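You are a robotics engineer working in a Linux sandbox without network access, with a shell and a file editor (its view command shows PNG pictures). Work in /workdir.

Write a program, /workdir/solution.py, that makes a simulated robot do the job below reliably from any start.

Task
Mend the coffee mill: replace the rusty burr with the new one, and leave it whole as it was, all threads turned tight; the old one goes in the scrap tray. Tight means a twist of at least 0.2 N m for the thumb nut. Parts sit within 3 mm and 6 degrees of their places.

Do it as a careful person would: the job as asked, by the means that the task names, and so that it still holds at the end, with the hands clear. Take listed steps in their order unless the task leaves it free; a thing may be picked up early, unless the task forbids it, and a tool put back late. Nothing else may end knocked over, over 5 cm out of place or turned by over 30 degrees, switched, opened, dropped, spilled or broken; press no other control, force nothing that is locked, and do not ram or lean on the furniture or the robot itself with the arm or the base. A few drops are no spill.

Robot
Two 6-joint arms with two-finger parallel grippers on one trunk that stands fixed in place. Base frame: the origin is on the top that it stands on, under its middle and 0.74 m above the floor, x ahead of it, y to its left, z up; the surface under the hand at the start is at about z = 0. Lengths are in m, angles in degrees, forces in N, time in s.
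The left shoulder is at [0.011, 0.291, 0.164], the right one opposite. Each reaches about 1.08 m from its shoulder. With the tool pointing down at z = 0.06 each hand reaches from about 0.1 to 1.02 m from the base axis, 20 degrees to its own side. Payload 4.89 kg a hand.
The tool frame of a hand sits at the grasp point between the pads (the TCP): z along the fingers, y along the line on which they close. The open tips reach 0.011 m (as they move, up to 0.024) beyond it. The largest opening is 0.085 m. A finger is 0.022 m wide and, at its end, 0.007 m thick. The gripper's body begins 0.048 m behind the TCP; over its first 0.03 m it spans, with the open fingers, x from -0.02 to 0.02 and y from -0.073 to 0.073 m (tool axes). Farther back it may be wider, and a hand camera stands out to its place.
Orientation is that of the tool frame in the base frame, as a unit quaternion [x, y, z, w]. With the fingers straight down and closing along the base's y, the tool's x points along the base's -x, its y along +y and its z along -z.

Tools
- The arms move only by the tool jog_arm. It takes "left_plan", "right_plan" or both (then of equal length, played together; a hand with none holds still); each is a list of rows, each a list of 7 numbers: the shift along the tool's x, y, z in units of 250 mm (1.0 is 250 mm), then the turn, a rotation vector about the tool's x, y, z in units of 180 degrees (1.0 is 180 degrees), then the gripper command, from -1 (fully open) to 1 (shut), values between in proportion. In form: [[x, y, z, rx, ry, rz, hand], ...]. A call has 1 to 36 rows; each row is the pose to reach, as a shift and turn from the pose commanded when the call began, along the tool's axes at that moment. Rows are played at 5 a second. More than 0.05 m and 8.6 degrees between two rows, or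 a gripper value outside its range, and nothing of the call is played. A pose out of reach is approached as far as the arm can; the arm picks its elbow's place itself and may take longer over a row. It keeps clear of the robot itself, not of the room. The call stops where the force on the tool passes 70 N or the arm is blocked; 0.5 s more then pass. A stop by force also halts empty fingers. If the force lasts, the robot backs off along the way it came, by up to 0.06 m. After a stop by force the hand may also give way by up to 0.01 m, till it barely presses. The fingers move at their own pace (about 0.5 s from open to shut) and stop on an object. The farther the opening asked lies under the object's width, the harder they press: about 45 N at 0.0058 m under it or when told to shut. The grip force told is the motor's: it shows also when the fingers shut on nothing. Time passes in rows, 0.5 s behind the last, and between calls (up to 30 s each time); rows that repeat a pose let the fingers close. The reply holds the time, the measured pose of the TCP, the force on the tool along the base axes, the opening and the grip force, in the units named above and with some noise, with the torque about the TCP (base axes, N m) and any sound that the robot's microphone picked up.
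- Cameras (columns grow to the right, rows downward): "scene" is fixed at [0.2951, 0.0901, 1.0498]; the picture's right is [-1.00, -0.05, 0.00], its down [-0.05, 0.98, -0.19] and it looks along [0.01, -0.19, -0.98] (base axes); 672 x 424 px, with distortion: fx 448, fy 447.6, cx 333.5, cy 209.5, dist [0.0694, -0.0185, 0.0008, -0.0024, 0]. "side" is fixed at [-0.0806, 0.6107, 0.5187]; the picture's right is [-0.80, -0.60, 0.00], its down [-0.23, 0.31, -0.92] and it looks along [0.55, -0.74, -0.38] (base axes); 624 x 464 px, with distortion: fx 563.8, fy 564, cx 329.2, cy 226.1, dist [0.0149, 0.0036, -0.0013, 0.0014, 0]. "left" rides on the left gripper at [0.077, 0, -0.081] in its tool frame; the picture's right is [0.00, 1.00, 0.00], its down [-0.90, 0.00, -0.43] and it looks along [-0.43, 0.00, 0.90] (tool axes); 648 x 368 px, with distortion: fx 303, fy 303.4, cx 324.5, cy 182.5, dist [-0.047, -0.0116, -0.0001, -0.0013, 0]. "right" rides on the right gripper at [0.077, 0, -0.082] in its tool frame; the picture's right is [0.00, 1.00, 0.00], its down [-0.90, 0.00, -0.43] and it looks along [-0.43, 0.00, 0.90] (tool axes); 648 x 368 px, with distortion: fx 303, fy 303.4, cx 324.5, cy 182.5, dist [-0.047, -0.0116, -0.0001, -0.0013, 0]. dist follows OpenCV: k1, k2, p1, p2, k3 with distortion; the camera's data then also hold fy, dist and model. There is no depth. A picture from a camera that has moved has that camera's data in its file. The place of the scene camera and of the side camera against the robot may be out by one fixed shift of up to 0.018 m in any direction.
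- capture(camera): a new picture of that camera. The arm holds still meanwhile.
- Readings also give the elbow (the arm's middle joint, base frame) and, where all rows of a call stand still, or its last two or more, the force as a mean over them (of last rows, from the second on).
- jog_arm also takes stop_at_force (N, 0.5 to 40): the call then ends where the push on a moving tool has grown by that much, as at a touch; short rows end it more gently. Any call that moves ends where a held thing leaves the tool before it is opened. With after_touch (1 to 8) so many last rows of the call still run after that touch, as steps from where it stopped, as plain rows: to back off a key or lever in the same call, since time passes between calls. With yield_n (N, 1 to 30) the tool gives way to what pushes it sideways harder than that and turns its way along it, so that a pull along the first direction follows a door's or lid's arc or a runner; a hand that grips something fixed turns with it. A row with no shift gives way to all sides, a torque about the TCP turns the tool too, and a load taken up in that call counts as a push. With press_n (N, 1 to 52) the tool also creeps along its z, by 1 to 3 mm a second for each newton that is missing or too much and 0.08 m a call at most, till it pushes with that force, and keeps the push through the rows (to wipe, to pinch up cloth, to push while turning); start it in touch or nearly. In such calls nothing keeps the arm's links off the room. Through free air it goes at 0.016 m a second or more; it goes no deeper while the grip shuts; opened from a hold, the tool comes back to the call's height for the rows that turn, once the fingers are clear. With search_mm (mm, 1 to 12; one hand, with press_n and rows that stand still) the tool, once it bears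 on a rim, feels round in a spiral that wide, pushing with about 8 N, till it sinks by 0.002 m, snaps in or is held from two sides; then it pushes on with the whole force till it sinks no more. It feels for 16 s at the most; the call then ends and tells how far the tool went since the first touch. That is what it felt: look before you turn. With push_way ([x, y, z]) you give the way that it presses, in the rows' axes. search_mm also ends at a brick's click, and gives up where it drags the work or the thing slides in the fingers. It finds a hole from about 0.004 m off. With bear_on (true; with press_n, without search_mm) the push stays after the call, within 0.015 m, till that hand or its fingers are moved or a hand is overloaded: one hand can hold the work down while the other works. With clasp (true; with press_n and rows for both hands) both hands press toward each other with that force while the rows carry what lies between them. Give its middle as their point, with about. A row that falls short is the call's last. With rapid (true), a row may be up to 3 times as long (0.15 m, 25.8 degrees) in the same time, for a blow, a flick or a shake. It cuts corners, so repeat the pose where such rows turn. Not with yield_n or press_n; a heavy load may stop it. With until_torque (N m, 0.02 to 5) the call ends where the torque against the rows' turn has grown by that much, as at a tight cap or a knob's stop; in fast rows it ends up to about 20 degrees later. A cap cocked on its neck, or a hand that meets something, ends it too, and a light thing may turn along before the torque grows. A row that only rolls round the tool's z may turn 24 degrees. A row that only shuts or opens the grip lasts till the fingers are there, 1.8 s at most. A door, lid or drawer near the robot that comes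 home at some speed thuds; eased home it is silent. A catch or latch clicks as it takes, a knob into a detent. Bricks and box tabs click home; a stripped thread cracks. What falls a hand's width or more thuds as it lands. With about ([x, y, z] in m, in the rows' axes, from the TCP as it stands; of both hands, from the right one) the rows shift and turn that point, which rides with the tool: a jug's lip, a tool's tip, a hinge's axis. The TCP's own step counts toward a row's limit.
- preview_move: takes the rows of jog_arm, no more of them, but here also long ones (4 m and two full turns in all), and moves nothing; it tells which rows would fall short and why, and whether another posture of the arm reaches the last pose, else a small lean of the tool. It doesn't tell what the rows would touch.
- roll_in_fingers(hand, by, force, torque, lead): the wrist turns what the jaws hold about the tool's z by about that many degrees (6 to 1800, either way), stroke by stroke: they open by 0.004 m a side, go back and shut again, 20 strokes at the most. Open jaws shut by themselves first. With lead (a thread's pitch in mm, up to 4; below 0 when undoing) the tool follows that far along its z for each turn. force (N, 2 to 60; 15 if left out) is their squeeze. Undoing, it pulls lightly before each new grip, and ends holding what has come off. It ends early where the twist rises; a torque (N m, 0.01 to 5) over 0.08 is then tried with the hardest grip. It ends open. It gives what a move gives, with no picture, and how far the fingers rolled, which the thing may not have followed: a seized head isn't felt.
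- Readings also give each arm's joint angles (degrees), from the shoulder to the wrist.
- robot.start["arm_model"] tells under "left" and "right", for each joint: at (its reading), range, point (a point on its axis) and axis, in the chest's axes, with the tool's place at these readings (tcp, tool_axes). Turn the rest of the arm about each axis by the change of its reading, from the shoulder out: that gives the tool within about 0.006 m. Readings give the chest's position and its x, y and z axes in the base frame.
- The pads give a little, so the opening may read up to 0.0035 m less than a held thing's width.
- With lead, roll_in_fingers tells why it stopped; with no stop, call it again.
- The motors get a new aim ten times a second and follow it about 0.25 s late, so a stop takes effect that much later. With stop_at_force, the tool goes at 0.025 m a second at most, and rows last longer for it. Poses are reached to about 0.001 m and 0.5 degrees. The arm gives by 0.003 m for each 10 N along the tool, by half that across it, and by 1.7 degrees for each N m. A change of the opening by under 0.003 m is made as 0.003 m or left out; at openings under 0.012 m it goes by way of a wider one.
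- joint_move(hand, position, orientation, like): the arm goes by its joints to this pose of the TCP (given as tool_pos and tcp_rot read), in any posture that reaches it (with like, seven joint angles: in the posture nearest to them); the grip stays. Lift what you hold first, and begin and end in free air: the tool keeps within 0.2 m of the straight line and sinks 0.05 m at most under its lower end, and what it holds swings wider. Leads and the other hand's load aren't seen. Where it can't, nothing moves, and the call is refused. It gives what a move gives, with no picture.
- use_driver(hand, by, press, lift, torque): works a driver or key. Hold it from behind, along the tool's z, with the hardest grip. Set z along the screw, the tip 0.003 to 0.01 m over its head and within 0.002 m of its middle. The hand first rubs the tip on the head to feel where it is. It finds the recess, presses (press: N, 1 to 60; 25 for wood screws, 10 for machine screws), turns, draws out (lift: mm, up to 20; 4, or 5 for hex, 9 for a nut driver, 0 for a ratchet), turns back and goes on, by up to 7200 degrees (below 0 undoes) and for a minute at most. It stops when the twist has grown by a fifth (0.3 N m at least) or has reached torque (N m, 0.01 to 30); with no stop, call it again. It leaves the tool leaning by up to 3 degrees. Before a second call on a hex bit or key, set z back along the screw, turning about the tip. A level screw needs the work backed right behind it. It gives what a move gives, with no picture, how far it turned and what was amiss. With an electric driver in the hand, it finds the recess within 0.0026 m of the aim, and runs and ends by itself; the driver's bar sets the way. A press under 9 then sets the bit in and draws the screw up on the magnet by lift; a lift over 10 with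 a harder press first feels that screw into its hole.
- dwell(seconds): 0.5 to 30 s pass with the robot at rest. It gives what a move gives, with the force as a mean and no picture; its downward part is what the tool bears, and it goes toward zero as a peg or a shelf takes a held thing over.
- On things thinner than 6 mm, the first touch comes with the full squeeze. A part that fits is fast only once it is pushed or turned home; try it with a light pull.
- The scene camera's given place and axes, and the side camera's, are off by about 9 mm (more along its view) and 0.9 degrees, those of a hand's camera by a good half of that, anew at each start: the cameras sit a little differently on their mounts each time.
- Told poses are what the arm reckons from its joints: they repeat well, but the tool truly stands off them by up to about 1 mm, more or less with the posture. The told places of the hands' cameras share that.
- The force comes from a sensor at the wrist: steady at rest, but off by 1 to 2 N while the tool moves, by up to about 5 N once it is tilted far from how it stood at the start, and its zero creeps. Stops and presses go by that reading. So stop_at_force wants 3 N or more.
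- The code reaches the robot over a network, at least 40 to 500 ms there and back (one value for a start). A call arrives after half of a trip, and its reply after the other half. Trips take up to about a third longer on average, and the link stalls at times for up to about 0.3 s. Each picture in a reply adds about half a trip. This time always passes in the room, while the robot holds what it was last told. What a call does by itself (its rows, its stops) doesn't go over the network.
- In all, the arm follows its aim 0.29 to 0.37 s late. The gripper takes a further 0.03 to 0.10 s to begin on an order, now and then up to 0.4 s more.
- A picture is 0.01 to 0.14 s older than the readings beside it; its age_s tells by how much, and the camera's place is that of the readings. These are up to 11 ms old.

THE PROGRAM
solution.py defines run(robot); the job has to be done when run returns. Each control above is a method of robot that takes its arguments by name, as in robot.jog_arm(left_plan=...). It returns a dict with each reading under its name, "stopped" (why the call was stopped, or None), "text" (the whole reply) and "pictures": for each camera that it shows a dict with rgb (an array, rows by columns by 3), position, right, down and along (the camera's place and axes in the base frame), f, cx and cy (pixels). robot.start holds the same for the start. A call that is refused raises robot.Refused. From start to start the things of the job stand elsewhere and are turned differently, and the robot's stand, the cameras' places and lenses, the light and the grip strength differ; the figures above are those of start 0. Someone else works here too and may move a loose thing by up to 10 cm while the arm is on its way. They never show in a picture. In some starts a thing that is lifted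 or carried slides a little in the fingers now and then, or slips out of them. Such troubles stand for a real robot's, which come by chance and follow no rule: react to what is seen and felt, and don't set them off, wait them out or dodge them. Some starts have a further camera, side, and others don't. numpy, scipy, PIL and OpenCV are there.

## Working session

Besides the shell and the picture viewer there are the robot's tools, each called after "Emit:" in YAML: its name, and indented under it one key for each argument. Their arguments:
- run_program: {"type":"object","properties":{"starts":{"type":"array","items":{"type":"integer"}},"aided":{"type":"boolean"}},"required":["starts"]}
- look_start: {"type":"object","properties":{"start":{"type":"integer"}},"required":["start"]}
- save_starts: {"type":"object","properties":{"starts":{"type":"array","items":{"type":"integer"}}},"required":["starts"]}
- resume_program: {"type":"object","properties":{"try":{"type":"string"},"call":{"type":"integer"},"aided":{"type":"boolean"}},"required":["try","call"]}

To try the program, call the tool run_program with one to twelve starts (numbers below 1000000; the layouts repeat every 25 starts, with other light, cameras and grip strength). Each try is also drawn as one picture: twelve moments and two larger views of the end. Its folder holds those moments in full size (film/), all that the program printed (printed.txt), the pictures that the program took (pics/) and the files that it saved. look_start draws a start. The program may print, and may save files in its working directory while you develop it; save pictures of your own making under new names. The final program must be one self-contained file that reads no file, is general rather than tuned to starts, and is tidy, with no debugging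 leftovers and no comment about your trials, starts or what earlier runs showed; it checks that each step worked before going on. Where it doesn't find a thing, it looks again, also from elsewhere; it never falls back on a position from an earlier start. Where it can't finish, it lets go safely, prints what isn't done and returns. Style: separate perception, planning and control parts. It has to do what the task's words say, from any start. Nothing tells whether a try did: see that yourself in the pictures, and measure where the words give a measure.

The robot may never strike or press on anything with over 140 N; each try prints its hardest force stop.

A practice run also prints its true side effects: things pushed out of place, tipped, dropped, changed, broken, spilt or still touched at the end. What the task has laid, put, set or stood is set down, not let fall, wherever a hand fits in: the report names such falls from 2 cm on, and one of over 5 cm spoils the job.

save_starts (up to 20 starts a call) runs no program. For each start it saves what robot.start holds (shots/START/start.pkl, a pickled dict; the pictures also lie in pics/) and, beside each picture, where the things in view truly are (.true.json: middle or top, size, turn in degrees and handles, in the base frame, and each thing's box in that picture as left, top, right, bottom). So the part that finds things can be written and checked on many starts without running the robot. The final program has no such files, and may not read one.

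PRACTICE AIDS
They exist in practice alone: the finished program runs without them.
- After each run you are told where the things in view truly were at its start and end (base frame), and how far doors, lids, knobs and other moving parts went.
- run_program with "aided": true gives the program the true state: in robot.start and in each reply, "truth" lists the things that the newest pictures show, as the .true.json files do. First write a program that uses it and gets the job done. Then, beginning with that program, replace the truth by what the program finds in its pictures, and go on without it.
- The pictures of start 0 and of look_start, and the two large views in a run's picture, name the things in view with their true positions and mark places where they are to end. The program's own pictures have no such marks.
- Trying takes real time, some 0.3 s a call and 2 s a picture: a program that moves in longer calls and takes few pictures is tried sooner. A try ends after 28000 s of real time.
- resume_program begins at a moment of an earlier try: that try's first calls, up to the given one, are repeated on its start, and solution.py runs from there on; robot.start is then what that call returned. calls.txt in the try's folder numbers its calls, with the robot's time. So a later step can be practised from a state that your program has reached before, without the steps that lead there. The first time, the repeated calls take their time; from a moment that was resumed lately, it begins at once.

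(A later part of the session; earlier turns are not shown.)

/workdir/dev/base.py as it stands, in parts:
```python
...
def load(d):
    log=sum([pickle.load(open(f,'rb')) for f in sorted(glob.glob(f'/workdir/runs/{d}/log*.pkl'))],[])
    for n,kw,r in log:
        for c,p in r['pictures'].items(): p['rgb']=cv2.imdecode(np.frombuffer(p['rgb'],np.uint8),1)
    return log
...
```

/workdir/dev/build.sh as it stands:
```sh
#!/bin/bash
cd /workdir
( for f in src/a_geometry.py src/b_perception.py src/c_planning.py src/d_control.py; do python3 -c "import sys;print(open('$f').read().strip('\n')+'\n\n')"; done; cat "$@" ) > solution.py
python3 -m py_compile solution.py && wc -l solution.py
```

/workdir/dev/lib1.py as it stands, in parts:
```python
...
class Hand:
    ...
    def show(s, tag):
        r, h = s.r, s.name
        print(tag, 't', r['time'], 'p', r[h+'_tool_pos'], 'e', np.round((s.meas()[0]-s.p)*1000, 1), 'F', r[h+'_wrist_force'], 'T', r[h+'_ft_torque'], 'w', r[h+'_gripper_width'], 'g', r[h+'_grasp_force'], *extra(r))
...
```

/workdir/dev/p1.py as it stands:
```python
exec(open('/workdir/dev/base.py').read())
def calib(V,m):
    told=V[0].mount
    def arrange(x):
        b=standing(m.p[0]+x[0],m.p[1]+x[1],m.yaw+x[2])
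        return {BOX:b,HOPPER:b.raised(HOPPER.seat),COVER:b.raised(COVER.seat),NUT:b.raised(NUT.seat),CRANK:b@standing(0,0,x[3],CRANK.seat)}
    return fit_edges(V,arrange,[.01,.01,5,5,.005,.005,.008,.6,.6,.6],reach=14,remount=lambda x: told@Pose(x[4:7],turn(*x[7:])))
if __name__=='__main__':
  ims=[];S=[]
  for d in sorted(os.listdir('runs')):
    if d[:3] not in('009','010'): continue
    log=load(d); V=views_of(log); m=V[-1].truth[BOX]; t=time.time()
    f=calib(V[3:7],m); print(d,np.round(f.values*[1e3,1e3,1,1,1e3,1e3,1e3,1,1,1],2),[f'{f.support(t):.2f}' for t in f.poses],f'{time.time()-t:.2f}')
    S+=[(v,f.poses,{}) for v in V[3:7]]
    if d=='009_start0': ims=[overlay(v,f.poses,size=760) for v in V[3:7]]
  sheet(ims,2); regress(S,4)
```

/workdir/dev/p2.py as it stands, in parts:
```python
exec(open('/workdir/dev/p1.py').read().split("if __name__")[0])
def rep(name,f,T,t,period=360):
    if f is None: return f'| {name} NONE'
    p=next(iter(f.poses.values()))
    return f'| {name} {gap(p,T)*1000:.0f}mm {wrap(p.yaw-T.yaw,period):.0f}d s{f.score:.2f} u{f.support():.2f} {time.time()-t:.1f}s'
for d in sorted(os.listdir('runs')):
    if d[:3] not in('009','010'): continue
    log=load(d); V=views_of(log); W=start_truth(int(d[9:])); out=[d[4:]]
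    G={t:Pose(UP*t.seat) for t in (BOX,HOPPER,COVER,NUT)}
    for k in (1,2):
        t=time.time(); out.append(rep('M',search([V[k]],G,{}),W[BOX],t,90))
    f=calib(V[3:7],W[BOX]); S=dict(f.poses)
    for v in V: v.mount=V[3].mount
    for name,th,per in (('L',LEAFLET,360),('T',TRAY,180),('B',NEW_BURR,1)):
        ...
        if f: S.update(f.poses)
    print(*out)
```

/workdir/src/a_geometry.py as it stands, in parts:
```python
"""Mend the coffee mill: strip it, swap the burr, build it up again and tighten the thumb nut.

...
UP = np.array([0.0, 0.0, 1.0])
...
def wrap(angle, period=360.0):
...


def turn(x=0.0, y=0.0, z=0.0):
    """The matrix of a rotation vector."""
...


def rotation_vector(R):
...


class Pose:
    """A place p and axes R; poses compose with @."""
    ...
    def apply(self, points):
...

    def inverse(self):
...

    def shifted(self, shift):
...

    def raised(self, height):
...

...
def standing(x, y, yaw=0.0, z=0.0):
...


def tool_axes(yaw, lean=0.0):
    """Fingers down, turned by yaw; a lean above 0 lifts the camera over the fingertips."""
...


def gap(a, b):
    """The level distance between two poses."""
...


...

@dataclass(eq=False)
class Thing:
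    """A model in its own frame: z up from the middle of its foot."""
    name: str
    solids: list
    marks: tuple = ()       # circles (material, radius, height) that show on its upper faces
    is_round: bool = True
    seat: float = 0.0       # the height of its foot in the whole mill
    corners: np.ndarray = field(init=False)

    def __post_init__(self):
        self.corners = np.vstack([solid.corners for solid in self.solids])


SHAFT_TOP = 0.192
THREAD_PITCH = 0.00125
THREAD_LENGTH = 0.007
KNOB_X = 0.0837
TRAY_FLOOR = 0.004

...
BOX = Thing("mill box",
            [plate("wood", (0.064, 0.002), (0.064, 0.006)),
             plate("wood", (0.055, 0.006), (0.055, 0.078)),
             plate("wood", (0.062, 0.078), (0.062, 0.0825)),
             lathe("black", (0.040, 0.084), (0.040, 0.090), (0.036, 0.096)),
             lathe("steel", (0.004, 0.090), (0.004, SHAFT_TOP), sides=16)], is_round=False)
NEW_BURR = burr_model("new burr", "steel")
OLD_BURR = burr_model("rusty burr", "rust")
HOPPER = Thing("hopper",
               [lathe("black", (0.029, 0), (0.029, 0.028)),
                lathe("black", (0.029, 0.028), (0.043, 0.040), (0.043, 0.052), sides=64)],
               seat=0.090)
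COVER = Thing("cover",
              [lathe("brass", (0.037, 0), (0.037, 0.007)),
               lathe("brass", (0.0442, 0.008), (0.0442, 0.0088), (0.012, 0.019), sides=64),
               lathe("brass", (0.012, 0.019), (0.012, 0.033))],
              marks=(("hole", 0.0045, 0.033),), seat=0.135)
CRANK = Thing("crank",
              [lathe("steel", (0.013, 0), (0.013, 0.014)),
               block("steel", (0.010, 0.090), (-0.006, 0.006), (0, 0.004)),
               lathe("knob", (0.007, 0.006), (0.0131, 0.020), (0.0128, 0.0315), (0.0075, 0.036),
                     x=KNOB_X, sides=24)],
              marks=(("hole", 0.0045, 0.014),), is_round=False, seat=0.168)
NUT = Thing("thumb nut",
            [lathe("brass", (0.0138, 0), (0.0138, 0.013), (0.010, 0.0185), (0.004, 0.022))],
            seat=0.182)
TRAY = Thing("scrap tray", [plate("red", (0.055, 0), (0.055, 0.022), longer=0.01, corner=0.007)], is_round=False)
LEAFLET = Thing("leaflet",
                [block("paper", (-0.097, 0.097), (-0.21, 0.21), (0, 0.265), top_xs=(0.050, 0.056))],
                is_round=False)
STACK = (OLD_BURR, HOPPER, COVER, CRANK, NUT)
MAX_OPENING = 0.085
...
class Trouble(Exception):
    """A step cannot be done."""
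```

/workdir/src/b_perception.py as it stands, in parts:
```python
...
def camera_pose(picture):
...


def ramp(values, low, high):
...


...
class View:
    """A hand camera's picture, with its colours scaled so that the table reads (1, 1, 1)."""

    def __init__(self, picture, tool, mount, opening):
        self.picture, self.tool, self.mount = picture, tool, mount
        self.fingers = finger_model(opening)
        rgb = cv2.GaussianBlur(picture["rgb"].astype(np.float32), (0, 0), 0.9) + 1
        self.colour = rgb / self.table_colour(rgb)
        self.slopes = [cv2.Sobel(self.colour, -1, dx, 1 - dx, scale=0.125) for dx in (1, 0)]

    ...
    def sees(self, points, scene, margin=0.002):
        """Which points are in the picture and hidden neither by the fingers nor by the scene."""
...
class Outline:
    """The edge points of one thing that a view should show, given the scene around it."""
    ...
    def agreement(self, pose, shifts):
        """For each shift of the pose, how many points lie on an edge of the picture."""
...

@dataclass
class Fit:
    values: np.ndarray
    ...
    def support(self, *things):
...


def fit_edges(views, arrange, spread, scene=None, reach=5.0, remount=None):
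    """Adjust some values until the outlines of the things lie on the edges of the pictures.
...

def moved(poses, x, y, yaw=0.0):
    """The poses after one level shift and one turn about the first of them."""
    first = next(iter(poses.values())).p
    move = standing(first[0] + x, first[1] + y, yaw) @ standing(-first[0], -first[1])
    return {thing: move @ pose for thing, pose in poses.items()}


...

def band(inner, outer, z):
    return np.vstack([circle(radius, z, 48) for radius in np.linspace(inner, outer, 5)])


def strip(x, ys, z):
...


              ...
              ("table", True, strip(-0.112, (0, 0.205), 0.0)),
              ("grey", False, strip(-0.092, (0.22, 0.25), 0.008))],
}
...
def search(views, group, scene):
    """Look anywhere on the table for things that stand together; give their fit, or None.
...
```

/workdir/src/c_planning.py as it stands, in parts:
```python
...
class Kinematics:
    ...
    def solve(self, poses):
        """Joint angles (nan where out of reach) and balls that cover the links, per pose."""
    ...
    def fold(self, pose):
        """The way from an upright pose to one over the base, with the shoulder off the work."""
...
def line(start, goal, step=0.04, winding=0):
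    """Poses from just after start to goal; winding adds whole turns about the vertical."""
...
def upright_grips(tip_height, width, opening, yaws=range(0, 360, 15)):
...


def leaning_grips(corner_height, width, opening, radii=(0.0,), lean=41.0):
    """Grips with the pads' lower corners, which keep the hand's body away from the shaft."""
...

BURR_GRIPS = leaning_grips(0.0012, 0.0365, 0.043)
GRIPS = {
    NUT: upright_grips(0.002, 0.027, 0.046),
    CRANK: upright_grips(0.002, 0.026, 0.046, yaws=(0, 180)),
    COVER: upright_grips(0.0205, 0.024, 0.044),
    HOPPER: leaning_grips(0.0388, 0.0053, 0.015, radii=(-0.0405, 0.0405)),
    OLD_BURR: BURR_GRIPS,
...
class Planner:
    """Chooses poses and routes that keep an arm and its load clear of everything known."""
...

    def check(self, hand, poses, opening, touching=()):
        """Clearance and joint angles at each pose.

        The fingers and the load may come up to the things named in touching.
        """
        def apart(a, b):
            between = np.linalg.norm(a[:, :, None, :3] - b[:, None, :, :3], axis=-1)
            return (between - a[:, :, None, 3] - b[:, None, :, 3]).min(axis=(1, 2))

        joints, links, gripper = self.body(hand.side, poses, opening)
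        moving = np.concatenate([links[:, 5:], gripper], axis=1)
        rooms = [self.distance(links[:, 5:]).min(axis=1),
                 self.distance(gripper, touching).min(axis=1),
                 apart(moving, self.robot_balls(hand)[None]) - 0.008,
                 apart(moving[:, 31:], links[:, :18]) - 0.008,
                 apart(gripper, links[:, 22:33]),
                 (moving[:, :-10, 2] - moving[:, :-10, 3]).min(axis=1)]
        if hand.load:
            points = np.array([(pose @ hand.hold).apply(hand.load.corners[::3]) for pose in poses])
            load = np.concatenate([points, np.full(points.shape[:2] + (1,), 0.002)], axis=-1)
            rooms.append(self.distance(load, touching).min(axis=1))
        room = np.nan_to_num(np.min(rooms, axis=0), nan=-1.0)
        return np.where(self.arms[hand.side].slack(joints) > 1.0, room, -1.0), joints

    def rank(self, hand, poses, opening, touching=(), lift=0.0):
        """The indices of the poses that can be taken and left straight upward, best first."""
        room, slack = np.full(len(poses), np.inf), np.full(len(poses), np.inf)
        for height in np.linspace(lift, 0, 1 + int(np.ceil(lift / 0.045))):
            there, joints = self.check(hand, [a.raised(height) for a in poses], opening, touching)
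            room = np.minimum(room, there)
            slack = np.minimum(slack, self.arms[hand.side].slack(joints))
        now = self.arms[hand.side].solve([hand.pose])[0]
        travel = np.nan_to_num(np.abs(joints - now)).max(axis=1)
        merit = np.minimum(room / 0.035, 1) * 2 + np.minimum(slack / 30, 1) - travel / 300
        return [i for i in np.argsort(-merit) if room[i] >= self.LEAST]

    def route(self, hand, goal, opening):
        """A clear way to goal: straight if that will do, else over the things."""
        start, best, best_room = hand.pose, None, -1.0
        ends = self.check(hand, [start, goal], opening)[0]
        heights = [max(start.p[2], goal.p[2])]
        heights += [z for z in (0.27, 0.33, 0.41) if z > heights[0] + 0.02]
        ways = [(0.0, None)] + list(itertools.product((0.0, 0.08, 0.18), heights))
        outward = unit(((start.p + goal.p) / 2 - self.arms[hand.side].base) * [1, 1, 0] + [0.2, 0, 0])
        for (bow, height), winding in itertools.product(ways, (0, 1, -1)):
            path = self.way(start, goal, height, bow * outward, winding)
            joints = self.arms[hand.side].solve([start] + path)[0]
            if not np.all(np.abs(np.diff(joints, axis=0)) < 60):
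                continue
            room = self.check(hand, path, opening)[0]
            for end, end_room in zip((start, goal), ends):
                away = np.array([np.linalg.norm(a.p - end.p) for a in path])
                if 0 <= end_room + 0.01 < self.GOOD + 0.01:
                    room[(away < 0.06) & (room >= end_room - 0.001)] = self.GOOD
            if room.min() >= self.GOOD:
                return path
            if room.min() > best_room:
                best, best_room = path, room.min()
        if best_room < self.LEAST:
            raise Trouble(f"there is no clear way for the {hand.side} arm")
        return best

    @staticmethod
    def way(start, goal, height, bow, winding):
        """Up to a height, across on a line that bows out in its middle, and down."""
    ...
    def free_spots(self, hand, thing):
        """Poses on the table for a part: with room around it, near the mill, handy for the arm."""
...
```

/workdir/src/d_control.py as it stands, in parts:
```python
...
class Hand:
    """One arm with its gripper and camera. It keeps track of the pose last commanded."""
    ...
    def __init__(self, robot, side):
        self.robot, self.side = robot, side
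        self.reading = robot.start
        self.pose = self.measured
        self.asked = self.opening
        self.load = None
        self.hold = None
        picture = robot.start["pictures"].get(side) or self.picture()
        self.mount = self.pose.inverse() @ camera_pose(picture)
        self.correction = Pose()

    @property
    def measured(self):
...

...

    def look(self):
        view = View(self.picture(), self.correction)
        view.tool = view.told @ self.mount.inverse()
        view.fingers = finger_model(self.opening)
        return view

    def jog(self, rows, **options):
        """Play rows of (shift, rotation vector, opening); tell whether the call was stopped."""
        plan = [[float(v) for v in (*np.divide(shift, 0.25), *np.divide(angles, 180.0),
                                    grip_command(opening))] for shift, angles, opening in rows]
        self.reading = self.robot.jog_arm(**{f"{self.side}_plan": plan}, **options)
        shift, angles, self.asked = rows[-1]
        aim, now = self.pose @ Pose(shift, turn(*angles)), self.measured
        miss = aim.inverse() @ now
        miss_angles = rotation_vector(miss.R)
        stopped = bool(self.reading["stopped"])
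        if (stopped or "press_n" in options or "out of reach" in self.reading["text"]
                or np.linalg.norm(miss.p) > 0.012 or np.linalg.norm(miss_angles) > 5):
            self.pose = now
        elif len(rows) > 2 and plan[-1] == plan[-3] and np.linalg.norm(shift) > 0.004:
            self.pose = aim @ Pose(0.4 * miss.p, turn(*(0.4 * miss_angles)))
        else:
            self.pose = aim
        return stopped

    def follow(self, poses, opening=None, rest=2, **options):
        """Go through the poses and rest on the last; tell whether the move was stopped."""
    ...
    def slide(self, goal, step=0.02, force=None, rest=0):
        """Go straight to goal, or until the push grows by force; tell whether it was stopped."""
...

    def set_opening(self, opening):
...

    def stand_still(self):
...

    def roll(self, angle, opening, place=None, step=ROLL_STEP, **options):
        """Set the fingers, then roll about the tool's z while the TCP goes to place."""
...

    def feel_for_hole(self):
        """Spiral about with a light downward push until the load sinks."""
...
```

```bash
cd /workdir; python3 - <<'E'
p='/workdir/src/b_perception.py'; s=open(p).read()
s=s.replace('("grey", False, strip(-0.092, (0.22, 0.25), 0.008))]','("table", True, strip(-0.092, (0.22, 0.25), 0.008))]')
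s=s.replace('''    def __init__(self, picture, tool, mount, opening):
        self.picture, self.tool, self.mount = picture, tool, mount
''','''    def __init__(self, picture, tool, mount, opening):
        self.picture, self.tool, self.mount = picture, tool, mount
        self.load = {}
''')
a=s.index('def moved('); b=s.index('def band(')
s=s[:a]+'''def moved(poses, x, y, z=0.0, yaw=0.0):
    """The poses after one shift and one turn about the first of them."""
    first = next(iter(poses.values())).p
    move = standing(first[0] + x, first[1] + y, yaw, z) @ standing(-first[0], -first[1])
    return {thing: move @ pose for thing, pose in poses.items()}


def settle(views, poses, scene, reach=0.008, yaws=(0.0,), heights=(0.0,)):
    """Fit things that stand together, from a guess that is good to within reach.

    yaws and heights are the changes of the guess's turn and height to try.
    """
    first, place = next(iter(poses.items()))
    step = min(np.linalg.norm(v.camera.p - place.p) / v.picture["f"] for v in views) * 1.6
    steps = np.arange(-np.ceil(reach / step), np.ceil(reach / step) + 1) * step
    shifts = np.array([(x, y, 0) for x in steps for y in steps])
    options = []
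    for z, yaw in itertools.product(heights, yaws):
        turned = moved(poses, 0, 0, z, yaw)
        outlines = [Outline(v, thing, {**scene, **turned}) for v in views for thing in turned]
        scores = sum(o.agreement(turned[o.thing], shifts) for o in outlines)
        count = sum(len(o.points) for o in outlines)
        options.append((scores.max() / (count + 20), *shifts[scores.argmax(), :2], z, yaw))
    guess = moved(poses, *max(options)[1:])
    spread = (0.005, 0.005, 0.005 if len(heights) > 1 else 1e-6, 1e-3 if first.is_round else 5.0)
    return fit_edges(views, lambda values: moved(guess, *values), spread, scene)


'''+s[b:]
s+='''

class Observer:
    """Keeps the poses of the things up to date from the views it is given."""

    SURE, LIKELY = 0.7, 0.4

    def __init__(self):
        self.world = {}
        self.stack = list(STACK)

    def company(self, thing):
        """The things that go wherever this one goes, the one that bears them first."""
        return [BOX, *self.stack] if thing is BOX or thing in self.stack else [thing]

    def around(self, views, things):
        return {t: pose for t, pose in {**self.world, **views[-1].load}.items() if t not in things}

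    def find(self, views, thing):
        """Look for a thing where it was, then anywhere; tell whether it was found."""
        company = self.company(thing)
        lead = company[0]
        before = {t: self.world.get(t, Pose(t.seat * UP * (t is not lead))) for t in company}
        rigid = {t: pose for t, pose in before.items() if t is lead or t is not CRANK}
        fits = [settle(views, rigid, self.around(views, rigid))] if lead in self.world else []
        if not fits or fits[0].support() < self.SURE:
            group = {t: before[lead].inverse() @ pose for t, pose in rigid.items()}
            fits.append(search(views, group, self.around(views, company)))
        fit = max(filter(None, fits), key=Fit.support, default=None)
        if not fit or fit.support() < self.LIKELY:
            return False
        yaw = wrap(fit.poses[lead].yaw - before[lead].yaw, lead.symmetry)
        self.world.update(moved(before, *(fit.poses[lead].p - before[lead].p), yaw))
        return True

    def refresh(self, view, but=()):
        """Follow whatever else is in plain view."""
        for thing, pose in list(self.world.items()):
            if thing not in but and thing not in self.stack:
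                top = pose.apply(thing.corners * [1, 1, 0] + thing.corners.mean(axis=0) * UP)
                if view.sees(top, self.around([view], self.company(thing))).mean() > 0.8:
                    self.find([view], thing)

    def find_crank_on_shaft(self, views):
        """Measure which way the crank points; without the nut it droops on the shaft."""
        droop = 0.0 if NUT in self.stack else CRANK_DROOP
        seated = self.world[BOX] @ Pose((CRANK.seat + 0.0002 * droop) * UP, turn(y=droop))
        fit = settle(views, {CRANK: seated}, self.around(views, [CRANK]), 0.003, range(0, 360, 4))
        knob = fit.poses[CRANK].apply([KNOB_X, 0, 0]) - seated.p
        yaw = np.degrees(np.arctan2(knob[1], knob[0])) - seated.yaw
        if fit.support() > 0.3:
            self.world.update(moved({CRANK: seated}, 0, 0, 0, yaw))
        return fit.support() > 0.3

    def sight_mill(self, view):
        """The mill as a camera sees it whose place on the tool is not known well; or None."""
        body = {t: self.world[t] for t in (BOX, HOPPER, COVER, NUT)}
        fit = settle([view], body, {}, 0.025, heights=np.linspace(-0.016, 0.016, 5))
        return fit.poses[BOX] if fit.support() > 0.5 else None

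    def calibrate(self, views, sightings):
        """The camera's true place on the tool, from views of the whole mill; or None."""
        mount = views[0].mount
        rows = [np.hstack([np.eye(3)[:, :2], -view.camera.R]) for view in views]
        rows.append(np.hstack([np.zeros((3, 2)), 0.1 * np.eye(3)]))
        x, y, *shift = np.linalg.lstsq(np.vstack(rows), np.ravel([a.p for a in sightings] + [0 * UP]),
                                       rcond=None)[0]
        mill = {t: standing(x, y, sightings[-1].yaw, t.seat) for t in (BOX, *self.stack)}
        self.world.update(mill)
        for view in views:
            view.mount = mount @ Pose(shift)
        if not self.find_crank_on_shaft(views[:2]):
            return None

        def arrange(values):
            crank = moved({CRANK: self.world[CRANK]}, 0, 0, 0, values[3])
            return moved({**mill, **crank}, values[0], values[1], 0, values[2])

        fit = fit_edges(views, arrange, [0.005, 0.005, 3, 3, 0.005, 0.005, 0.005, 0.4, 0.4, 0.4],
                        remount=lambda values: mount @ Pose(shift + values[4:7], turn(*values[7:])))
        self.world.update(fit.poses)
        return views[0].mount if fit.support(BOX, COVER) > 0.75 else None

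    def find_load(self, view):
        """The pose of the held part in the tool's frame, or None if it does not show."""
        (thing, pose), = view.load.items()
        hold, pads = view.tool.inverse() @ pose, Pose(0.017 * UP)

        def fit_from(x, z, tilt):
            def arrange(v):
                slip = Pose(v[:3] + (x, 0, z), turn(v[3], v[4] + tilt, v[5]))
                return {thing: view.tool @ pads @ slip @ pads.inverse() @ hold}
            return fit_edges([view], arrange, (0.002, 0.0005, 0.002, 0.5, 4, 1), self.world, 8.0)

        fit = fit_from(0, 0, 0)
        if fit.support() < self.SURE:
            starts = itertools.product((-0.004, 0, 0.004), (0, 0.005), (-10, 0, 10))
            fit = max([fit] + [fit_from(*start) for start in starts], key=Fit.support)
        return view.tool.inverse() @ fit.poses[thing] if fit.support() > self.LIKELY else None
'''
open(p,'w').write(s)

p='/workdir/src/a_geometry.py'; s=open(p).read()
s=s.replace("    is_round: bool = True\n","    symmetry: float = 0.01  # the least turn that leaves it looking the same\n")
s=s.replace('''        self.corners = np.vstack([solid.corners for solid in self.solids])
''','''        self.corners = np.vstack([solid.corners for solid in self.solids])

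    @property
    def is_round(self):
        return self.symmetry < 1
''')
s=s.replace("sides=16)], is_round=False)","sides=16)], symmetry=90)").replace("is_round=False, seat=0.168","symmetry=360, seat=0.168").replace("corner=0.007)], is_round=False)","corner=0.007)],\n             symmetry=180)").replace("                is_round=False)","                symmetry=360)")
s=s.replace("TRAY_FLOOR =","CRANK_DROOP = 7.0\nTRAY_FLOOR =")
open(p,'w').write(s)

p='/workdir/src/d_control.py'; s=open(p).read()
s=s.replace('''        self.mount = self.pose.inverse() @ camera_pose(picture)
        self.correction = Pose()
''','''        self.told_mount = self.mount = self.pose.inverse() @ camera_pose(picture)
''')
a=s.index('    def look(self):'); b=s.index('    def jog(self')
s=s[:a]+'''    def look(self):
        picture = self.picture()
        tool = camera_pose(picture) @ self.told_mount.inverse()
        view = View(picture, tool, self.mount, self.opening)
        if self.load:
            view.load = {self.load: tool @ self.hold}
        return view

'''+s[b:]
open(p,'w').write(s)

p='/workdir/src/c_planning.py'; s=open(p).read()
a=s.index('    def rank(self'); b=s.index('    def route(self')
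s=s[:a]+'''    def rate(self, hand, poses, opening, touching=(), lift=0.0):
        """How well each pose can be taken and left straight upward: 1 at best, 0 if not at all."""
        room, slack = np.full(len(poses), np.inf), np.full(len(poses), np.inf)
        for height in np.linspace(0, lift, 1 + int(np.ceil(lift / 0.045))):
            there, joints = self.check(hand, [a.raised(height) for a in poses], opening, touching)
            room = np.minimum(room, there)
            slack = np.minimum(slack, self.arms[hand.side].slack(joints))
        return ramp(room, self.LEAST, 0.035) * ramp(slack, 0, 25)

    def choose(self, hand, poses, merits, opening, lift=0.0):
        """The index of the best pose that has a clear way to lift above it, and that way."""
        joints = self.arms[hand.side].solve([hand.pose, *poses])[0]
        travel = np.nan_to_num(np.abs(joints[1:] - joints[0])).max(axis=1)
        for i in [i for i in np.argsort(travel / 800 - merits) if merits[i] > 0][:12]:
            path = self.route(hand, poses[i].raised(lift), opening)
            if path:
                return i, path
        raise NoWay(f"the {hand.side} arm has no clear way")

'''+s[b:]
s=s.replace('''        if best_room < self.LEAST:
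            raise Trouble(f"there is no clear way for the {hand.side} arm")
        return best
''','''        return best if best_room >= self.LEAST else None
''').replace('"""A clear way to goal: straight if that will do, else over the things."""','"""A clear way to goal, straight if that will do, else over the things; or None."""')
s=s.replace('''                 (moving[:, :-10, 2] - moving[:, :-10, 3]).min(axis=1)]
''','''                 (moving[:, :-10, 2] - moving[:, :-10, 3]).min(axis=1),
                 (self.far_limit() - moving[..., 0] - moving[..., 3]).min(axis=1)]
''')
s=s.replace('''    def check(self, hand, poses''','''    def far_limit(self):
        """How far ahead the room is known to be free: the leaflet stands before the wall."""
        if LEAFLET not in self.world:
            return np.inf
        return self.world[LEAFLET].apply(LEAFLET.corners)[:, 0].max() + 0.03

    def check(self, hand, poses''')
s+='''
    def viewpoints(self, hand, point, height=0.36):
        """Poses from all sides whose camera looks at a point; a load stays level."""
        poses = []
        for yaw in range(0, 360, 20):
            R = turn(z=yaw) @ hand.pose.R if hand.load else tool_axes(yaw, 12)
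            camera = Pose(height * UP, R) @ hand.mount
            aim = camera.p + camera.R[:, 2] * (point[2] - camera.p[2]) / camera.R[2, 2]
            poses.append(Pose(height * UP + point - aim, R))
        return poses
'''
open(p,'w').write(s)
E
cat >> src/a_geometry.py <<'E'


class NoWay(Trouble):
    """An arm cannot get where a step needs it."""


class Setback(Trouble):
    """A step did not come off, and may be tried anew."""
E
cat > src/e_job.py <<'E'
# ======================================================================================
# The job
# ======================================================================================

SURVEY = (Pose((0.36, 0.15, 0.40), tool_axes(0, 12)), Pose((0.29, -0.20, 0.38), tool_axes(0, 15)))
SEARCH_POINTS = ((0.30, -0.10), (0.25, -0.35), (0.25, 0.20), (0.45, -0.25), (0.45, 0.10),
                 (0.12, -0.10), (0.35, 0.42))
# The tool's yaw, lean, height and set-back for the views that calibrate the camera.
MILL_VIEWS = ((40, 0, 0.26, 0.02), (-20, 20, 0.30, -0.03), (-80, 0, 0.24, 0.0), (-140, 0, 0.25, 0.02))


def level(pose):
    return standing(*pose.p[:2], pose.yaw, pose.p[2])


class Job:
    """The steps of the repair. Each looks before it acts, checks its result and tries again."""

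    TRIES = 6
    HOVER = 0.06
    TIGHT = 0.36
    SWING = 166.0

    def __init__(self, robot):
        self.observer = Observer()
        self.world, self.stack = self.observer.world, self.observer.stack
        self.hand, self.helper = Hand(robot, "left"), Hand(robot, "right")
        self.planner = Planner(robot.start, self.world)
        self.planner.hands = {"left": self.hand, "right": self.helper}
        self.crank_yaw = 0.0

    def attempt(self, step, *arguments):
        for tries_left in reversed(range(self.TRIES)):
            try:
                return step(*arguments)
            except Setback as setback:
                if not tries_left:
                    raise
                print(f"Trying again: {setback}.")

    # ---- moving and looking ----------------------------------------------------------

    def go_over(self, poses, opening, merits=None, lift=0.0):
        """Go to lift above the best of the poses; give its index."""
        hand = self.hand
        if merits is None:
            merits = self.planner.rate(hand, poses, opening)
        index, path = self.planner.choose(hand, poses, merits, opening, lift)
        if hand.follow(path, None if hand.load else opening):
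            self.check_grip()
            raise Setback("the arm was stopped on its way")
        return index

    def hunt(self, thing):
        """Look for a thing from one place after another, first where it was last seen."""
        lead = self.observer.company(thing)[0]
        points = [self.world[lead].p * [1, 1, 0]] * 3 if lead in self.world else []
        eyes = []
        for point in points + [np.array([x, y, 0.0]) for x, y in SEARCH_POINTS]:
            poses = self.planner.viewpoints(self.hand, point)
            places = np.array([(pose @ self.hand.mount).p for pose in poses])
            opening = self.hand.opening if self.hand.load else MAX_OPENING
            merits = self.planner.rate(self.hand, poses, opening)
            for eye in eyes:
                merits *= ramp(np.linalg.norm(places - eye, axis=1), 0, 0.18)
            try:
                eyes.append(places[self.go_over(poses, opening, merits)])
            except NoWay:
                continue
            if self.spot(thing):
                return
        raise Trouble(f"the {thing.name} is nowhere to be seen")

    def spot(self, thing):
        """Take a picture from where the hand is; tell whether it shows the thing."""
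        self.view = self.hand.look()
        self.observer.refresh(self.view, but=self.observer.company(thing))
        if not self.observer.find([self.view], thing):
            return False
        on_shaft = thing is CRANK and CRANK in self.stack
        return not on_shaft or self.observer.find_crank_on_shaft([self.view])

    def confirm(self, thing, tolerance):
        """See that a thing is still within tolerance of where it was, and measure it anew."""
        before = self.world[thing]
        if not self.spot(thing):
            self.rise()
            self.hunt(thing)
            raise Setback(f"the {thing.name} did not show where it was expected")
        now = self.world[thing]
        if gap(before, now) > tolerance or abs(wrap(before.yaw - now.yaw)) > 15:
            self.rise()
            raise Setback(f"the {thing.name} has moved")

    def rise(self):
        """Go straight up until the hand and its load are clear of everything."""
        hand = self.hand
        poses = [hand.pose.raised(height) for height in np.arange(0, 0.16, 0.01)]
        room = self.planner.check(hand, poses, hand.opening)[0]
        clear = int(np.argmax(np.minimum(room, 0.015)))
        if clear:
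            hand.slide(poses[clear], force=15)

    def survey(self):
        """Fold the right arm away, find the things and calibrate the left camera on the mill."""
        self.hand.follow(line(self.hand.pose, SURVEY[0]), MAX_OPENING)
        views = [self.hand.look()]
        if self.helper.follow(self.planner.arms["right"].fold(self.helper.pose)):
            raise Setback("the right arm did not fold away")
        self.go_over(SURVEY[1:], MAX_OPENING)
        views.append(self.hand.look())
        if not any(self.observer.find([view], BOX) for view in reversed(views)):
            self.hunt(BOX)
        self.attempt(self.calibrate)
        for view in views:
            view.mount = self.hand.mount
        for thing in (LEAFLET, TRAY, NEW_BURR):
            if not self.observer.find(views, thing):
                self.hunt(thing)

    def calibrate(self):
        views, sightings = [], []
        for yaw, lean, height, back in MILL_VIEWS:
            R = tool_axes(yaw, lean)
            self.go_over([Pose(self.world[BOX].p + height * UP - back * R[:, 0], R)], MAX_OPENING)
            views.append(self.hand.look())
            sightings.append(self.observer.sight_mill(views[-1]))
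            if not sightings[-1]:
                self.hunt(BOX)
                raise Setback("the mill did not show where it was expected")
        mount = self.observer.calibrate(views, sightings)
        if not mount:
            raise Setback("the views of the mill do not agree")
        self.hand.mount = mount
        self.crank_yaw = self.world[CRANK].yaw - self.world[BOX].yaw

    # ---- taking and setting down -----------------------------------------------------

    def lift_for(self, pose, on_shaft):
        return SHAFT_TOP + 0.022 - pose.p[2] if on_shaft else self.HOVER

    def home(self, thing):
        """A part's pose in the whole mill."""
        return self.world[BOX] @ standing(0, 0, self.crank_yaw if thing is CRANK else 0, thing.seat)

    def reach_round(self, thing, grips):
        """Bring the open fingers round a part; give the grip that was chosen."""
        hand, on_shaft, opening = self.hand, thing in self.stack, grips[0].opening
        lift = self.lift_for(self.world[thing], on_shaft)
        poses = [level(self.world[thing]) @ grip.tool for grip in grips]
        merits = self.planner.rate(hand, poses, opening, self.observer.company(thing), lift)
        if not on_shaft:
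            at_home = [self.home(thing) @ grip.tool for grip in grips]
            fits = self.planner.rate(hand, at_home, opening, self.observer.company(BOX), 0.09)
            merits *= {CRANK: fits, NEW_BURR: 1.0}.get(thing, 0.6 + 0.4 * fits)
        hover = self.HOVER if not on_shaft else {NUT: 0.045, CRANK: 0.045, COVER: 0.06}.get(thing, 0.125)
        grip = grips[self.go_over(poses, opening, merits, hover)]
        self.confirm(thing, 0.012)
        goal = level(self.world[thing]) @ grip.tool
        if gap(goal, hand.pose) > 0.002 or not thing.is_round:
            hand.slide(goal.raised(hover))
        if hand.slide(goal, 0.005, force=6, rest=2) and hand.pose.p[2] > goal.p[2] + 0.0015:
            self.rise()
            raise Setback(f"the fingers met something on the way to the {thing.name}")
        self.confirm(thing, 0.005)
        goal = level(self.world[thing]) @ grip.tool
        if np.linalg.norm(goal.p - self.view.tool.p) > 0.0006:
            hand.slide(hand.pose.shifted(goal.p - self.view.tool.p))
        return grip

    def pick(self, thing, grips=None):
        grip = self.reach_round(thing, grips or GRIPS[thing])
        self.hand.set_opening(0.0)
        if abs(self.hand.opening - grip.width) > 0.002:
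            self.hand.set_opening(grip.opening)
            self.rise()
            raise Setback(f"the fingers did not close on the {thing.name} as they should")
        self.take_up(thing, grip)

    def take_up(self, thing, grip):
        """Lift the gripped part clear of where it was."""
        hand, on_shaft = self.hand, thing in self.stack
        pose = self.world.pop(thing)
        hand.load, hand.grip, hand.hold = thing, grip, hand.measured.inverse() @ pose
        hand.hold.p[1] = grip.tool.inverse().p[1]
        clear = hand.pose.raised(self.lift_for(pose, on_shaft))
        if on_shaft:
            self.stack.remove(thing)
            if hand.slide(clear.raised(-0.018), 0.005, force=15):
                self.check_grip()
                raise Trouble(f"the {thing.name} sticks on the shaft")
        hand.slide(clear, 0.015)
        self.check_grip()

    def check_grip(self):
        hand = self.hand
        if hand.load and hand.opening < 0.5 * hand.grip.width:
            thing, hand.load = hand.load, None
            hand.stand_still()
            self.world[thing] = standing(*(hand.pose @ hand.hold).p[:2])
            self.hunt(thing)
            raise Setback(f"the {thing.name} slipped from the fingers")

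    def load_has_slid(self):
        """Measure the held part in the last picture; tell whether it has moved in the fingers."""
        hand = self.hand
        self.check_grip()
        hold = self.observer.find_load(self.view)
        if hold is None:
            return False
        corners = hand.load.corners
        if np.linalg.norm(hold.apply(corners) - hand.hold.apply(corners), axis=1).mean() < 0.002:
            return False
        hand.hold = hold
        return True

    def carry_over(self, targets, touching=(), lift=HOVER):
        """Bring the load to lift above one of the targets, turned as suits the arm."""
        hand = self.hand
        turns = range(0, 360, 15) if hand.load.is_round else (0,)
        places = [target @ standing(0, 0, yaw) for target in targets for yaw in turns]
        poses = [place @ hand.hold.inverse() for place in places]
        merits = self.planner.rate(hand, poses, hand.grip.opening, touching, lift)
        merits *= np.repeat(np.linspace(1.0, 0.85, len(targets)), len(turns))
        if BOX in touching and hand.load in (HOPPER, COVER):
            merits[1:] *= 0.5
        return places[self.go_over(poses, hand.opening, merits, lift)]

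    def let_go(self, place):
        hand = self.hand
        self.world[hand.load], hand.load = place, None
        hand.set_opening(hand.grip.opening)

    def set_down(self, place):
        """Lower the load on to a level surface, let go and see that it stands there."""
        hand, thing = self.hand, self.hand.load
        self.load_has_slid()
        goal = place @ hand.hold.inverse()
        hand.slide(goal.raised(0.03))
        hand.slide(goal.raised(-0.0015), 0.004, force=7 if thing is HOPPER else 4)
        self.check_grip()
        if hand.measured.p[2] > goal.p[2] + 0.008:
            hand.slide(goal.raised(self.HOVER))
            raise Setback(f"the {thing.name} met something on its way down")
        self.let_go(place)
        hand.slide(hand.pose.raised(self.HOVER), 0.015, rest=1)
        if not self.spot(thing):
            self.hunt(thing)

    def park(self):
        """Set the load down on a free spot of the table."""
        place = self.carry_over(self.planner.free_spots(self.hand, self.hand.load)[:12])
        self.view = self.hand.look()
        self.observer.refresh(self.view)
        self.set_down(place)

    def take_off(self, thing):
        if thing in self.stack:
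            self.pick(thing)
        if self.hand.load:
            self.park()

    def scrap_old_burr(self):
        if not self.hand.load:
            self.pick(OLD_BURR)
        place = self.carry_over([self.world[TRAY].raised(TRAY_FLOOR)], [TRAY])
        self.confirm(TRAY, 0.012)
        self.set_down(Pose(self.world[TRAY].p + TRAY_FLOOR * UP, place.R))
        if gap(self.world[OLD_BURR], self.world[TRAY]) > 0.035:
            raise Setback("the rusty burr is not in the tray")

    def bring_near(self, thing):
        """Move a burr to a free spot if the leaning grip has too little room where it stands."""
        if not self.hand.load:
            grips = GRIPS[thing]
            poses = [self.world[thing] @ grip.tool for grip in grips]
            merits = self.planner.rate(self.hand, poses, grips[0].opening, [thing], 0.2)
            if merits.max() > 0.8:
                return
            self.pick(thing, UPRIGHT_BURR_GRIPS)
        self.park()

    def bring_over_shaft(self, thing):
        """Hold a part true over the shaft; give the tool's pose that would seat it."""
        hand = self.hand
        if thing is NEW_BURR and (not hand.load or hand.grip in UPRIGHT_BURR_GRIPS):
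            self.bring_near(thing)
        if not hand.load:
            self.pick(thing)
        lift = self.lift_for(self.home(thing), True)
        place = self.carry_over([self.home(thing)], self.observer.company(BOX), lift)
        spin = standing(0, 0, place.yaw - self.home(thing).yaw)
        self.confirm(BOX, 0.012)
        if self.load_has_slid():
            self.park()
            raise Setback(f"the {thing.name} has slid in the fingers")
        return self.home(thing) @ spin @ hand.hold.inverse()

    def put_on(self, thing):
        """Slide a part down the shaft on to its seat."""
        hand = self.hand
        seated = self.bring_over_shaft(thing)
        entry = seated.raised(SHAFT_TOP - thing.seat)
        push = 7 if thing is HOPPER else 5
        hand.slide(entry.raised(0.005), rest=2)
        if hand.slide(entry.raised(-0.006), 0.002, force=4):
            hand.feel_for_hole()
            if hand.pose.p[2] < entry.p[2] - 0.003:
                seated = hand.pose.raised(seated.p[2] - hand.pose.p[2])
        if hand.pose.p[2] < entry.p[2] - 0.003:
            hand.slide(seated.raised(-0.0015), 0.005, force=push)
        self.check_grip()
        if hand.measured.p[2] > seated.p[2] + 0.0025:
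            hand.slide(hand.pose.raised(entry.p[2] + 0.02 - hand.pose.p[2]), 0.005, force=15)
            raise Setback(f"the {thing.name} did not go down to its seat")
        self.let_go(self.home(thing))
        self.stack.append(thing)
        hand.slide(hand.pose.raised(0.02), 0.005, force=10)
        hand.slide(hand.pose.raised(entry.p[2] + 0.025 - hand.pose.p[2]), rest=1)
        if not self.spot(thing):
            self.hunt(thing)

    # ---- the thumb nut ---------------------------------------------------------------

    def nut_height(self):
        return (self.hand.measured @ GRIPS[NUT][0].tool.inverse()).p[2]

    def on_nut(self, height):
        """The TCP's place for the nut at this height."""
        return self.world[BOX].p + GRIPS[NUT][0].tool.p + height * UP

    def stroke(self, sense, height, **options):
        """Turn the open hand back, then the nut as far as the wrist goes; give its new height.

        sense is 1 to undo and -1 to do up.
        """
        hand = self.hand
        hand.roll(hand.wrist_roll + sense * self.SWING, 0.038, self.on_nut(height))
        begin = hand.wrist_roll
        angle = sense * self.SWING - begin
        hand.roll(-angle, 0.024, self.on_nut(height + angle / 360 * THREAD_PITCH), **options)
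        if hand.opening < 0.025:
            raise Setback("the nut was not between the fingers")
        return height + (hand.wrist_roll - begin) / 360 * THREAD_PITCH

    def nut_is_free(self):
        """Pull lightly on the gripped nut; tell whether it comes along."""
        hand = self.hand
        before, low = hand.pose, hand.measured.p[2]
        hand.slide(before.raised(0.005), 0.0015, force=8)
        if hand.measured.p[2] > low + 0.0035 and not hand.reading["stopped"]:
            return True
        hand.slide(before)
        return False

    def undo_nut(self):
        hand = self.hand
        if NUT in self.stack:
            ready = [grip for grip in GRIPS[NUT]]
            grip = self.reach_round(NUT, ready)
            for _ in range(12):
                height = self.stroke(1, self.world[NUT].p[2])
                free = NUT.seat + THREAD_LENGTH
                self.world[NUT] = self.world[BOX].raised(min(height, free))
                if height > free + 0.0003 and self.nut_is_free():
                    break
            else:
                raise Trouble("the nut does not come off")
            hand.set_opening(0.0)
            self.world[NUT] = hand.measured @ grip.tool.inverse()
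            self.take_up(NUT, grip)
        if hand.load:
            self.park()

    def start_nut(self):
        """Set the nut on the shaft and turn it until the thread holds it."""
        hand = self.hand
        seated = self.bring_over_shaft(NUT)
        hand.roll(hand.wrist_roll - self.SWING, hand.asked)
        held = hand.pose @ hand.hold
        entry = hand.pose.shifted(self.home(NUT).p + THREAD_LENGTH * UP - held.p)
        hand.slide(entry.raised(0.008), rest=2)
        hand.slide(entry.raised(-0.002), 0.002, force=4)
        if hand.measured.p[2] > entry.p[2] + 0.002:
            hand.feel_for_hole()
        self.check_grip()
        height = self.nut_height()
        hand.roll(2 * self.SWING, hand.asked, self.on_nut(height - THREAD_PITCH), press_n=4,
                  until_torque=0.15)
        if self.nut_is_free():
            self.rise()
            raise Setback("the nut did not catch its thread")
        self.let_go(self.home(NUT).raised(THREAD_LENGTH - THREAD_PITCH))
        self.stack.append(NUT)

    def tighten_nut(self):
        hand = self.hand
        for _ in range(10):
            height = max(self.stroke(-1, self.world[NUT].p[2], until_torque=0.12), NUT.seat)
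            self.world[NUT] = self.world[BOX].raised(height)
            if hand.reading["stopped"]:
                break
        hand.roll(hand.wrist_roll - max(hand.wrist_roll, 0), 0.038, self.on_nut(NUT.seat))
        hand.stand_still()
        zero = hand.twist
        hand.set_opening(0.0)
        for _ in range(25):
            hand.roll(5, 0.0)
            if hand.twist - zero > self.TIGHT:
                break
        else:
            raise Setback("the nut does not get tight")
        hand.set_opening(0.046)
        self.world[NUT] = self.home(NUT)
        hand.slide(hand.pose.raised(0.05), rest=1)
        self.spot(CRANK)

    # ---- the whole -------------------------------------------------------------------

    def steps(self):
        return [("find the things", self.survey),
                ("take the thumb nut off", self.undo_nut),
                *[(f"take the {t.name} off", self.take_off, t) for t in (CRANK, COVER, HOPPER)],
                ("put the rusty burr in the scrap tray", self.scrap_old_burr),
                *[(f"put the {t.name} on", self.put_on, t) for t in (NEW_BURR, HOPPER, COVER, CRANK)],
                ("start the thumb nut", self.start_nut),
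                ("tighten the thumb nut", self.tighten_nut)]

    def withdraw(self):
        self.rise()
        self.hand.slide(self.hand.pose.raised(max(0.0, 0.34 - self.hand.pose.p[2])), 0.03)


def run(robot):
    job = Job(robot)
    steps = job.steps()
    try:
        while steps:
            job.attempt(*steps[0][1:])
            steps.pop(0)
        print("The mill is mended.")
    except (Trouble, robot.Refused) as trouble:
        print(f"Stopped: {trouble}. Not done: {'; '.join(step[0] for step in steps)}.")
    job.withdraw()
E
python3 - <<'E'
p='/workdir/src/c_planning.py'; s=open(p).read()
s=s.replace("BURR_GRIPS = leaning_grips(0.0012, 0.0365, 0.043)\n","BURR_GRIPS = leaning_grips(0.0015, 0.0365, 0.046)\nUPRIGHT_BURR_GRIPS = upright_grips(0.002, 0.0365, 0.052)\n")
s=s.replace("@dataclass\nclass Grip","@dataclass(eq=False)\nclass Grip")
open(p,'w').write(s)
p='/workdir/src/d_control.py'; s=open(p).read()
s=s.replace("        self.hold = None\n","        self.grip = None\n        self.hold = None\n")
open(p,'w').write(s)
E
grep -n "burr" dev/e5.py | head; grep -n -i "0.043" dev/e5.py; cut -c1-200 runs/007_start15/printed.txt | grep -n -i -B1 -A1 "rusty" | head -40
```

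```text
20:    # old burr
25:    h.move(m + offb + UP*0.09, step=0.004, stop_at_force=3); h.show('burr'); h.snap()
22:    h.g = G(0.043)
44:    h.width(0.043); h.move(m + offb + UP*0.21, step=0.02); h.tr('new', 'box')
53:    for name, at, z, seat, yaw in [('cover', [0.2005, 0.1185, 0], 0.0439, 0.135, -60), ('crank', [0.4395, 0.0495, 0], 0.026, 0.168, -93), ('nut', [0.36, 0.0898, 0], 0.026, 0.182, -53)]:
15-      coffee mill box [0.241, -0.047, 0.096] -92.0 0 [0.0, 0.192]
16:      rusty burr [0.241, -0.047, 0.104] -92.0 0 [0.09, 0.118]
17-up t 210.1 p [0.2464, -0.0473, 0.2255] e [-0.5 -0.3 -0.4] F [1.4, -0.4, -1.8] T [0.03, 0.17, -0.09] w 0.0367 g 35.9
18-      coffee mill box [0.241, -0.047, 0.096] -92.0 0 [0.0, 0.192]
19:      rusty burr [0.24, -0.047, 0.213] -92.0 0 [0.199, 0.227]
20-tray t 217.3 p [0.3667, 0.2299, 0.03] e [0. 0. 0.] F [1.5, -0.7, 0.8] T [0.05, 0.14, -0.09] w 0.0367 g 35.7 stopped in row 12 (left hand): the force on the tool changed by as much as was asked; the co
21:      rusty burr [0.361, 0.23, 0.018] -92.0 0 [0.004, 0.032]
22-      scrap tray [0.36, 0.23, 0.011] -90.0 0 [0.0, 0.022]
```

```bash
cd /workdir; cat > dev/rec.py <<'E'


import pickle as _pickle, time as _time
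_T = []
def _trace(*a): _T.append(' '.join(map(str, a)))
_print = print
class _Recorder:
    def __init__(self, robot):
        self._robot, self.start, self.Refused = robot, robot.start, robot.Refused
        self.log = [('start', {}, robot.start)]
    def __getattr__(self, name):
        def call(**kw):
            import sys
            f = sys._getframe(1); chain = []
            while f: chain.append(f.f_code.co_name); f = f.f_back
            chain = [c for c in chain[::-1] if c not in ('attempt', 'jog', 'follow', 'picture', 'look', 'run', '<module>', '_run_code', '_run_module_as_main', 'wrapped')]
            r = getattr(self._robot, name)(**kw)
            self.log.append((name, kw, dict(r, chain=chain)))
            if name == 'jog_arm':
                h = 'left' if 'left_plan' in kw else 'right'
                ex = [l[:110] for l in r['text'].split('\n') if not l.startswith(('left_', 'right_', 'chest', 'time', 'left joints', 'right joints', 'head pan'))]
                _trace(len(self.log)-1, '/'.join(chain), 't', r['time'], h[0], r[h+'_tool_pos'], 'F', r[h+'_wrist_force'], 'Tz', r[h+'_ft_torque'][2], 'w', r[h+'_gripper_width'], 'g', r[h+'_grasp_force'], 'q6', r[h+'_joint angles'][-1], *ex)
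            else: _trace(len(self.log)-1, '/'.join(chain), name)
            return r
        return call
def _wrap(cls, name, after):
    if not hasattr(cls, name): return
    old = getattr(cls, name)
    def wrapped(self, *a, **k):
        t = _time.process_time(); out = old(self, *a, **k); after(self, a, out, _time.process_time()-t); return out
    setattr(cls, name, wrapped)
def _cmp(th, P):
    T = TRUTH(next(r for n, k, r in REC.log[::-1] if r['pictures']))
    s = f'{np.round(P.p, 4).tolist()} y{P.yaw:.1f} t{P.tilt:.1f}'
    if th in T: s += f' ERR {np.round((P.p-T[th].p)*1000, 1).tolist()} y{wrap(P.yaw-T[th].yaw, th.symmetry):.1f} truetilt {T[th].ttilt}'
    return s
def _state(self):
    r = next(r for n, k, r in REC.log[::-1] if r['pictures'])
    r['world'] = {t.name: (p.p.copy(), p.R.copy()) for t, p in self.world.items()}; r['stack'] = [t.name for t in self.stack]
    return r
def _f(self, a, out, dt):
    th = self.company(a[1])[0]; r = _state(self); v = a[0][-1]
    r['mount'] = (v.mount.p, v.mount.R); r['load'] = {t.name: (p.p, p.R) for t, p in v.load.items()}
    _trace('      find', a[1].name, out, f'u{_U[0]:.2f}', _cmp(th, self.world[th]) if th in self.world else '', f'{dt:.1f}s'); _U[0] = 0
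def _fl(self, a, out, dt):
    v = a[0]; (th, P), = v.load.items(); r = _state(self); r['mount'] = (v.mount.p, v.mount.R); r['load'] = {th.name: (P.p, P.R)}
    if out:
        Q = v.tool @ out; d = P.inverse() @ Q
        _trace('      load', th.name, f'u{_U[0]:.2f} slip', np.round(v.tool.R.T @ (Q.p-P.p)*1000, 1).tolist(), np.round(v.tool.R.T @ P.R @ rotation_vector(d.R), 1).tolist(), _cmp(th, Q))
    else: _trace('      load', th.name, f'u{_U[0]:.2f} NONE', _cmp(th, P))
    _U[0] = 0
_U = [0]
_run = run
def run(robot):
    global print, fit_edges
    rec = _Recorder(robot)
    globals()['REC'] = rec
    def print(*a): _print(f'[{len(rec.log)-1}]', *a); _trace('>>>>>', *a)
    _fe = fit_edges
    def fit_edges(*a, **k):
        f = _fe(*a, **k); _U[0] = max(_U[0], f.support()); return f
    _wrap(Observer, 'find', _f); _wrap(Observer, 'find_load', _fl)
    _wrap(Observer, 'find_crank_on_shaft', lambda s, a, out, dt: (_state(s), _trace('      crank', out, f'u{_U[0]:.2f}', _cmp(CRANK, s.world[CRANK]), f'{dt:.1f}s'), _U.__setitem__(0, 0)))
    try: _run(rec)
    finally:
        open('trace.txt', 'w').write('\n'.join(_T)+'\n')
        log = []
        for n, kw, r in rec.log:
            r = dict(r); r['pictures'] = {c: dict(p, rgb=cv2.imencode('.png', p['rgb'])[1].tobytes()) for c, p in r['pictures'].items()}
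            log.append((n, kw, r))
        for i in range(0, len(log), 40): _pickle.dump(log[i:i+40], open(f'log{i//40:02d}.pkl', 'wb'))
def TRUTH(r):
    names = {'coffee mill box': BOX, 'new burr': NEW_BURR, 'rusty burr': OLD_BURR, 'mill hopper': HOPPER, 'hopper cover': COVER, 'mill crank': CRANK, 'thumb nut': NUT, 'scrap tray': TRAY, 'leaflet': LEAFLET}
    W = {}
    for t in r.get('truth', []):
        th = names.get(t['name'])
        if th is None: continue
        if 'centre' not in t: W.setdefault(th, standing(*t['top'][:2], t['yaw'])).ttilt = 0; continue
        P = standing(*t['centre'][:2], t['yaw'] + (90 if th is LEAFLET else 0), t['centre'][2] - t['size'][2]/2)
        if th is CRANK: P = P @ Pose((-0.042, 0, 0))
        P.ttilt = t['tilt']; W[th] = P
    return W
E
dev/build.sh src/e_job.py dev/rec.py; python3 dev/p2.py | cut -d'|' -f1,4; df -h /workdir | tail -1
```

```text
1657 solution.py
start0 | L 111mm -0d s0.66 u0.85 0.6s 
start1 | L 113mm -0d s0.58 u0.97 0.6s 
start2 | L 4mm 0d s0.52 u0.81 0.6s 
start3 | L 2mm 1d s0.62 u0.74 0.7s 
start10 | L 3mm -0d s0.62 u0.76 0.6s 
start11 | L 111mm 0d s0.60 u0.69 0.7s 
start12 | L 6mm -0d s0.61 u0.77 0.7s 
start13 | L 2mm -0d s0.63 u0.89 0.6s 
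start14 | L 1mm 0d s0.61 u0.73 0.6s 
start16 | L 3mm 0d s0.63 u0.83 0.6s 
start4 | L 0mm -1d s0.67 u0.76 0.6s 
start5 | L 4mm 1d s0.65 u0.77 0.7s 
start6 | L 4mm 0d s0.57 u0.57 0.6s 
start7 | L 1mm 0d s0.67 u0.93 0.6s 
start8 | L 3mm 0d s0.61 u0.73 0.7s 
start9 | L 3mm -1d s0.70 u0.91 0.6s 
/dev/vda        252G  1.9G   80G   3% /
```

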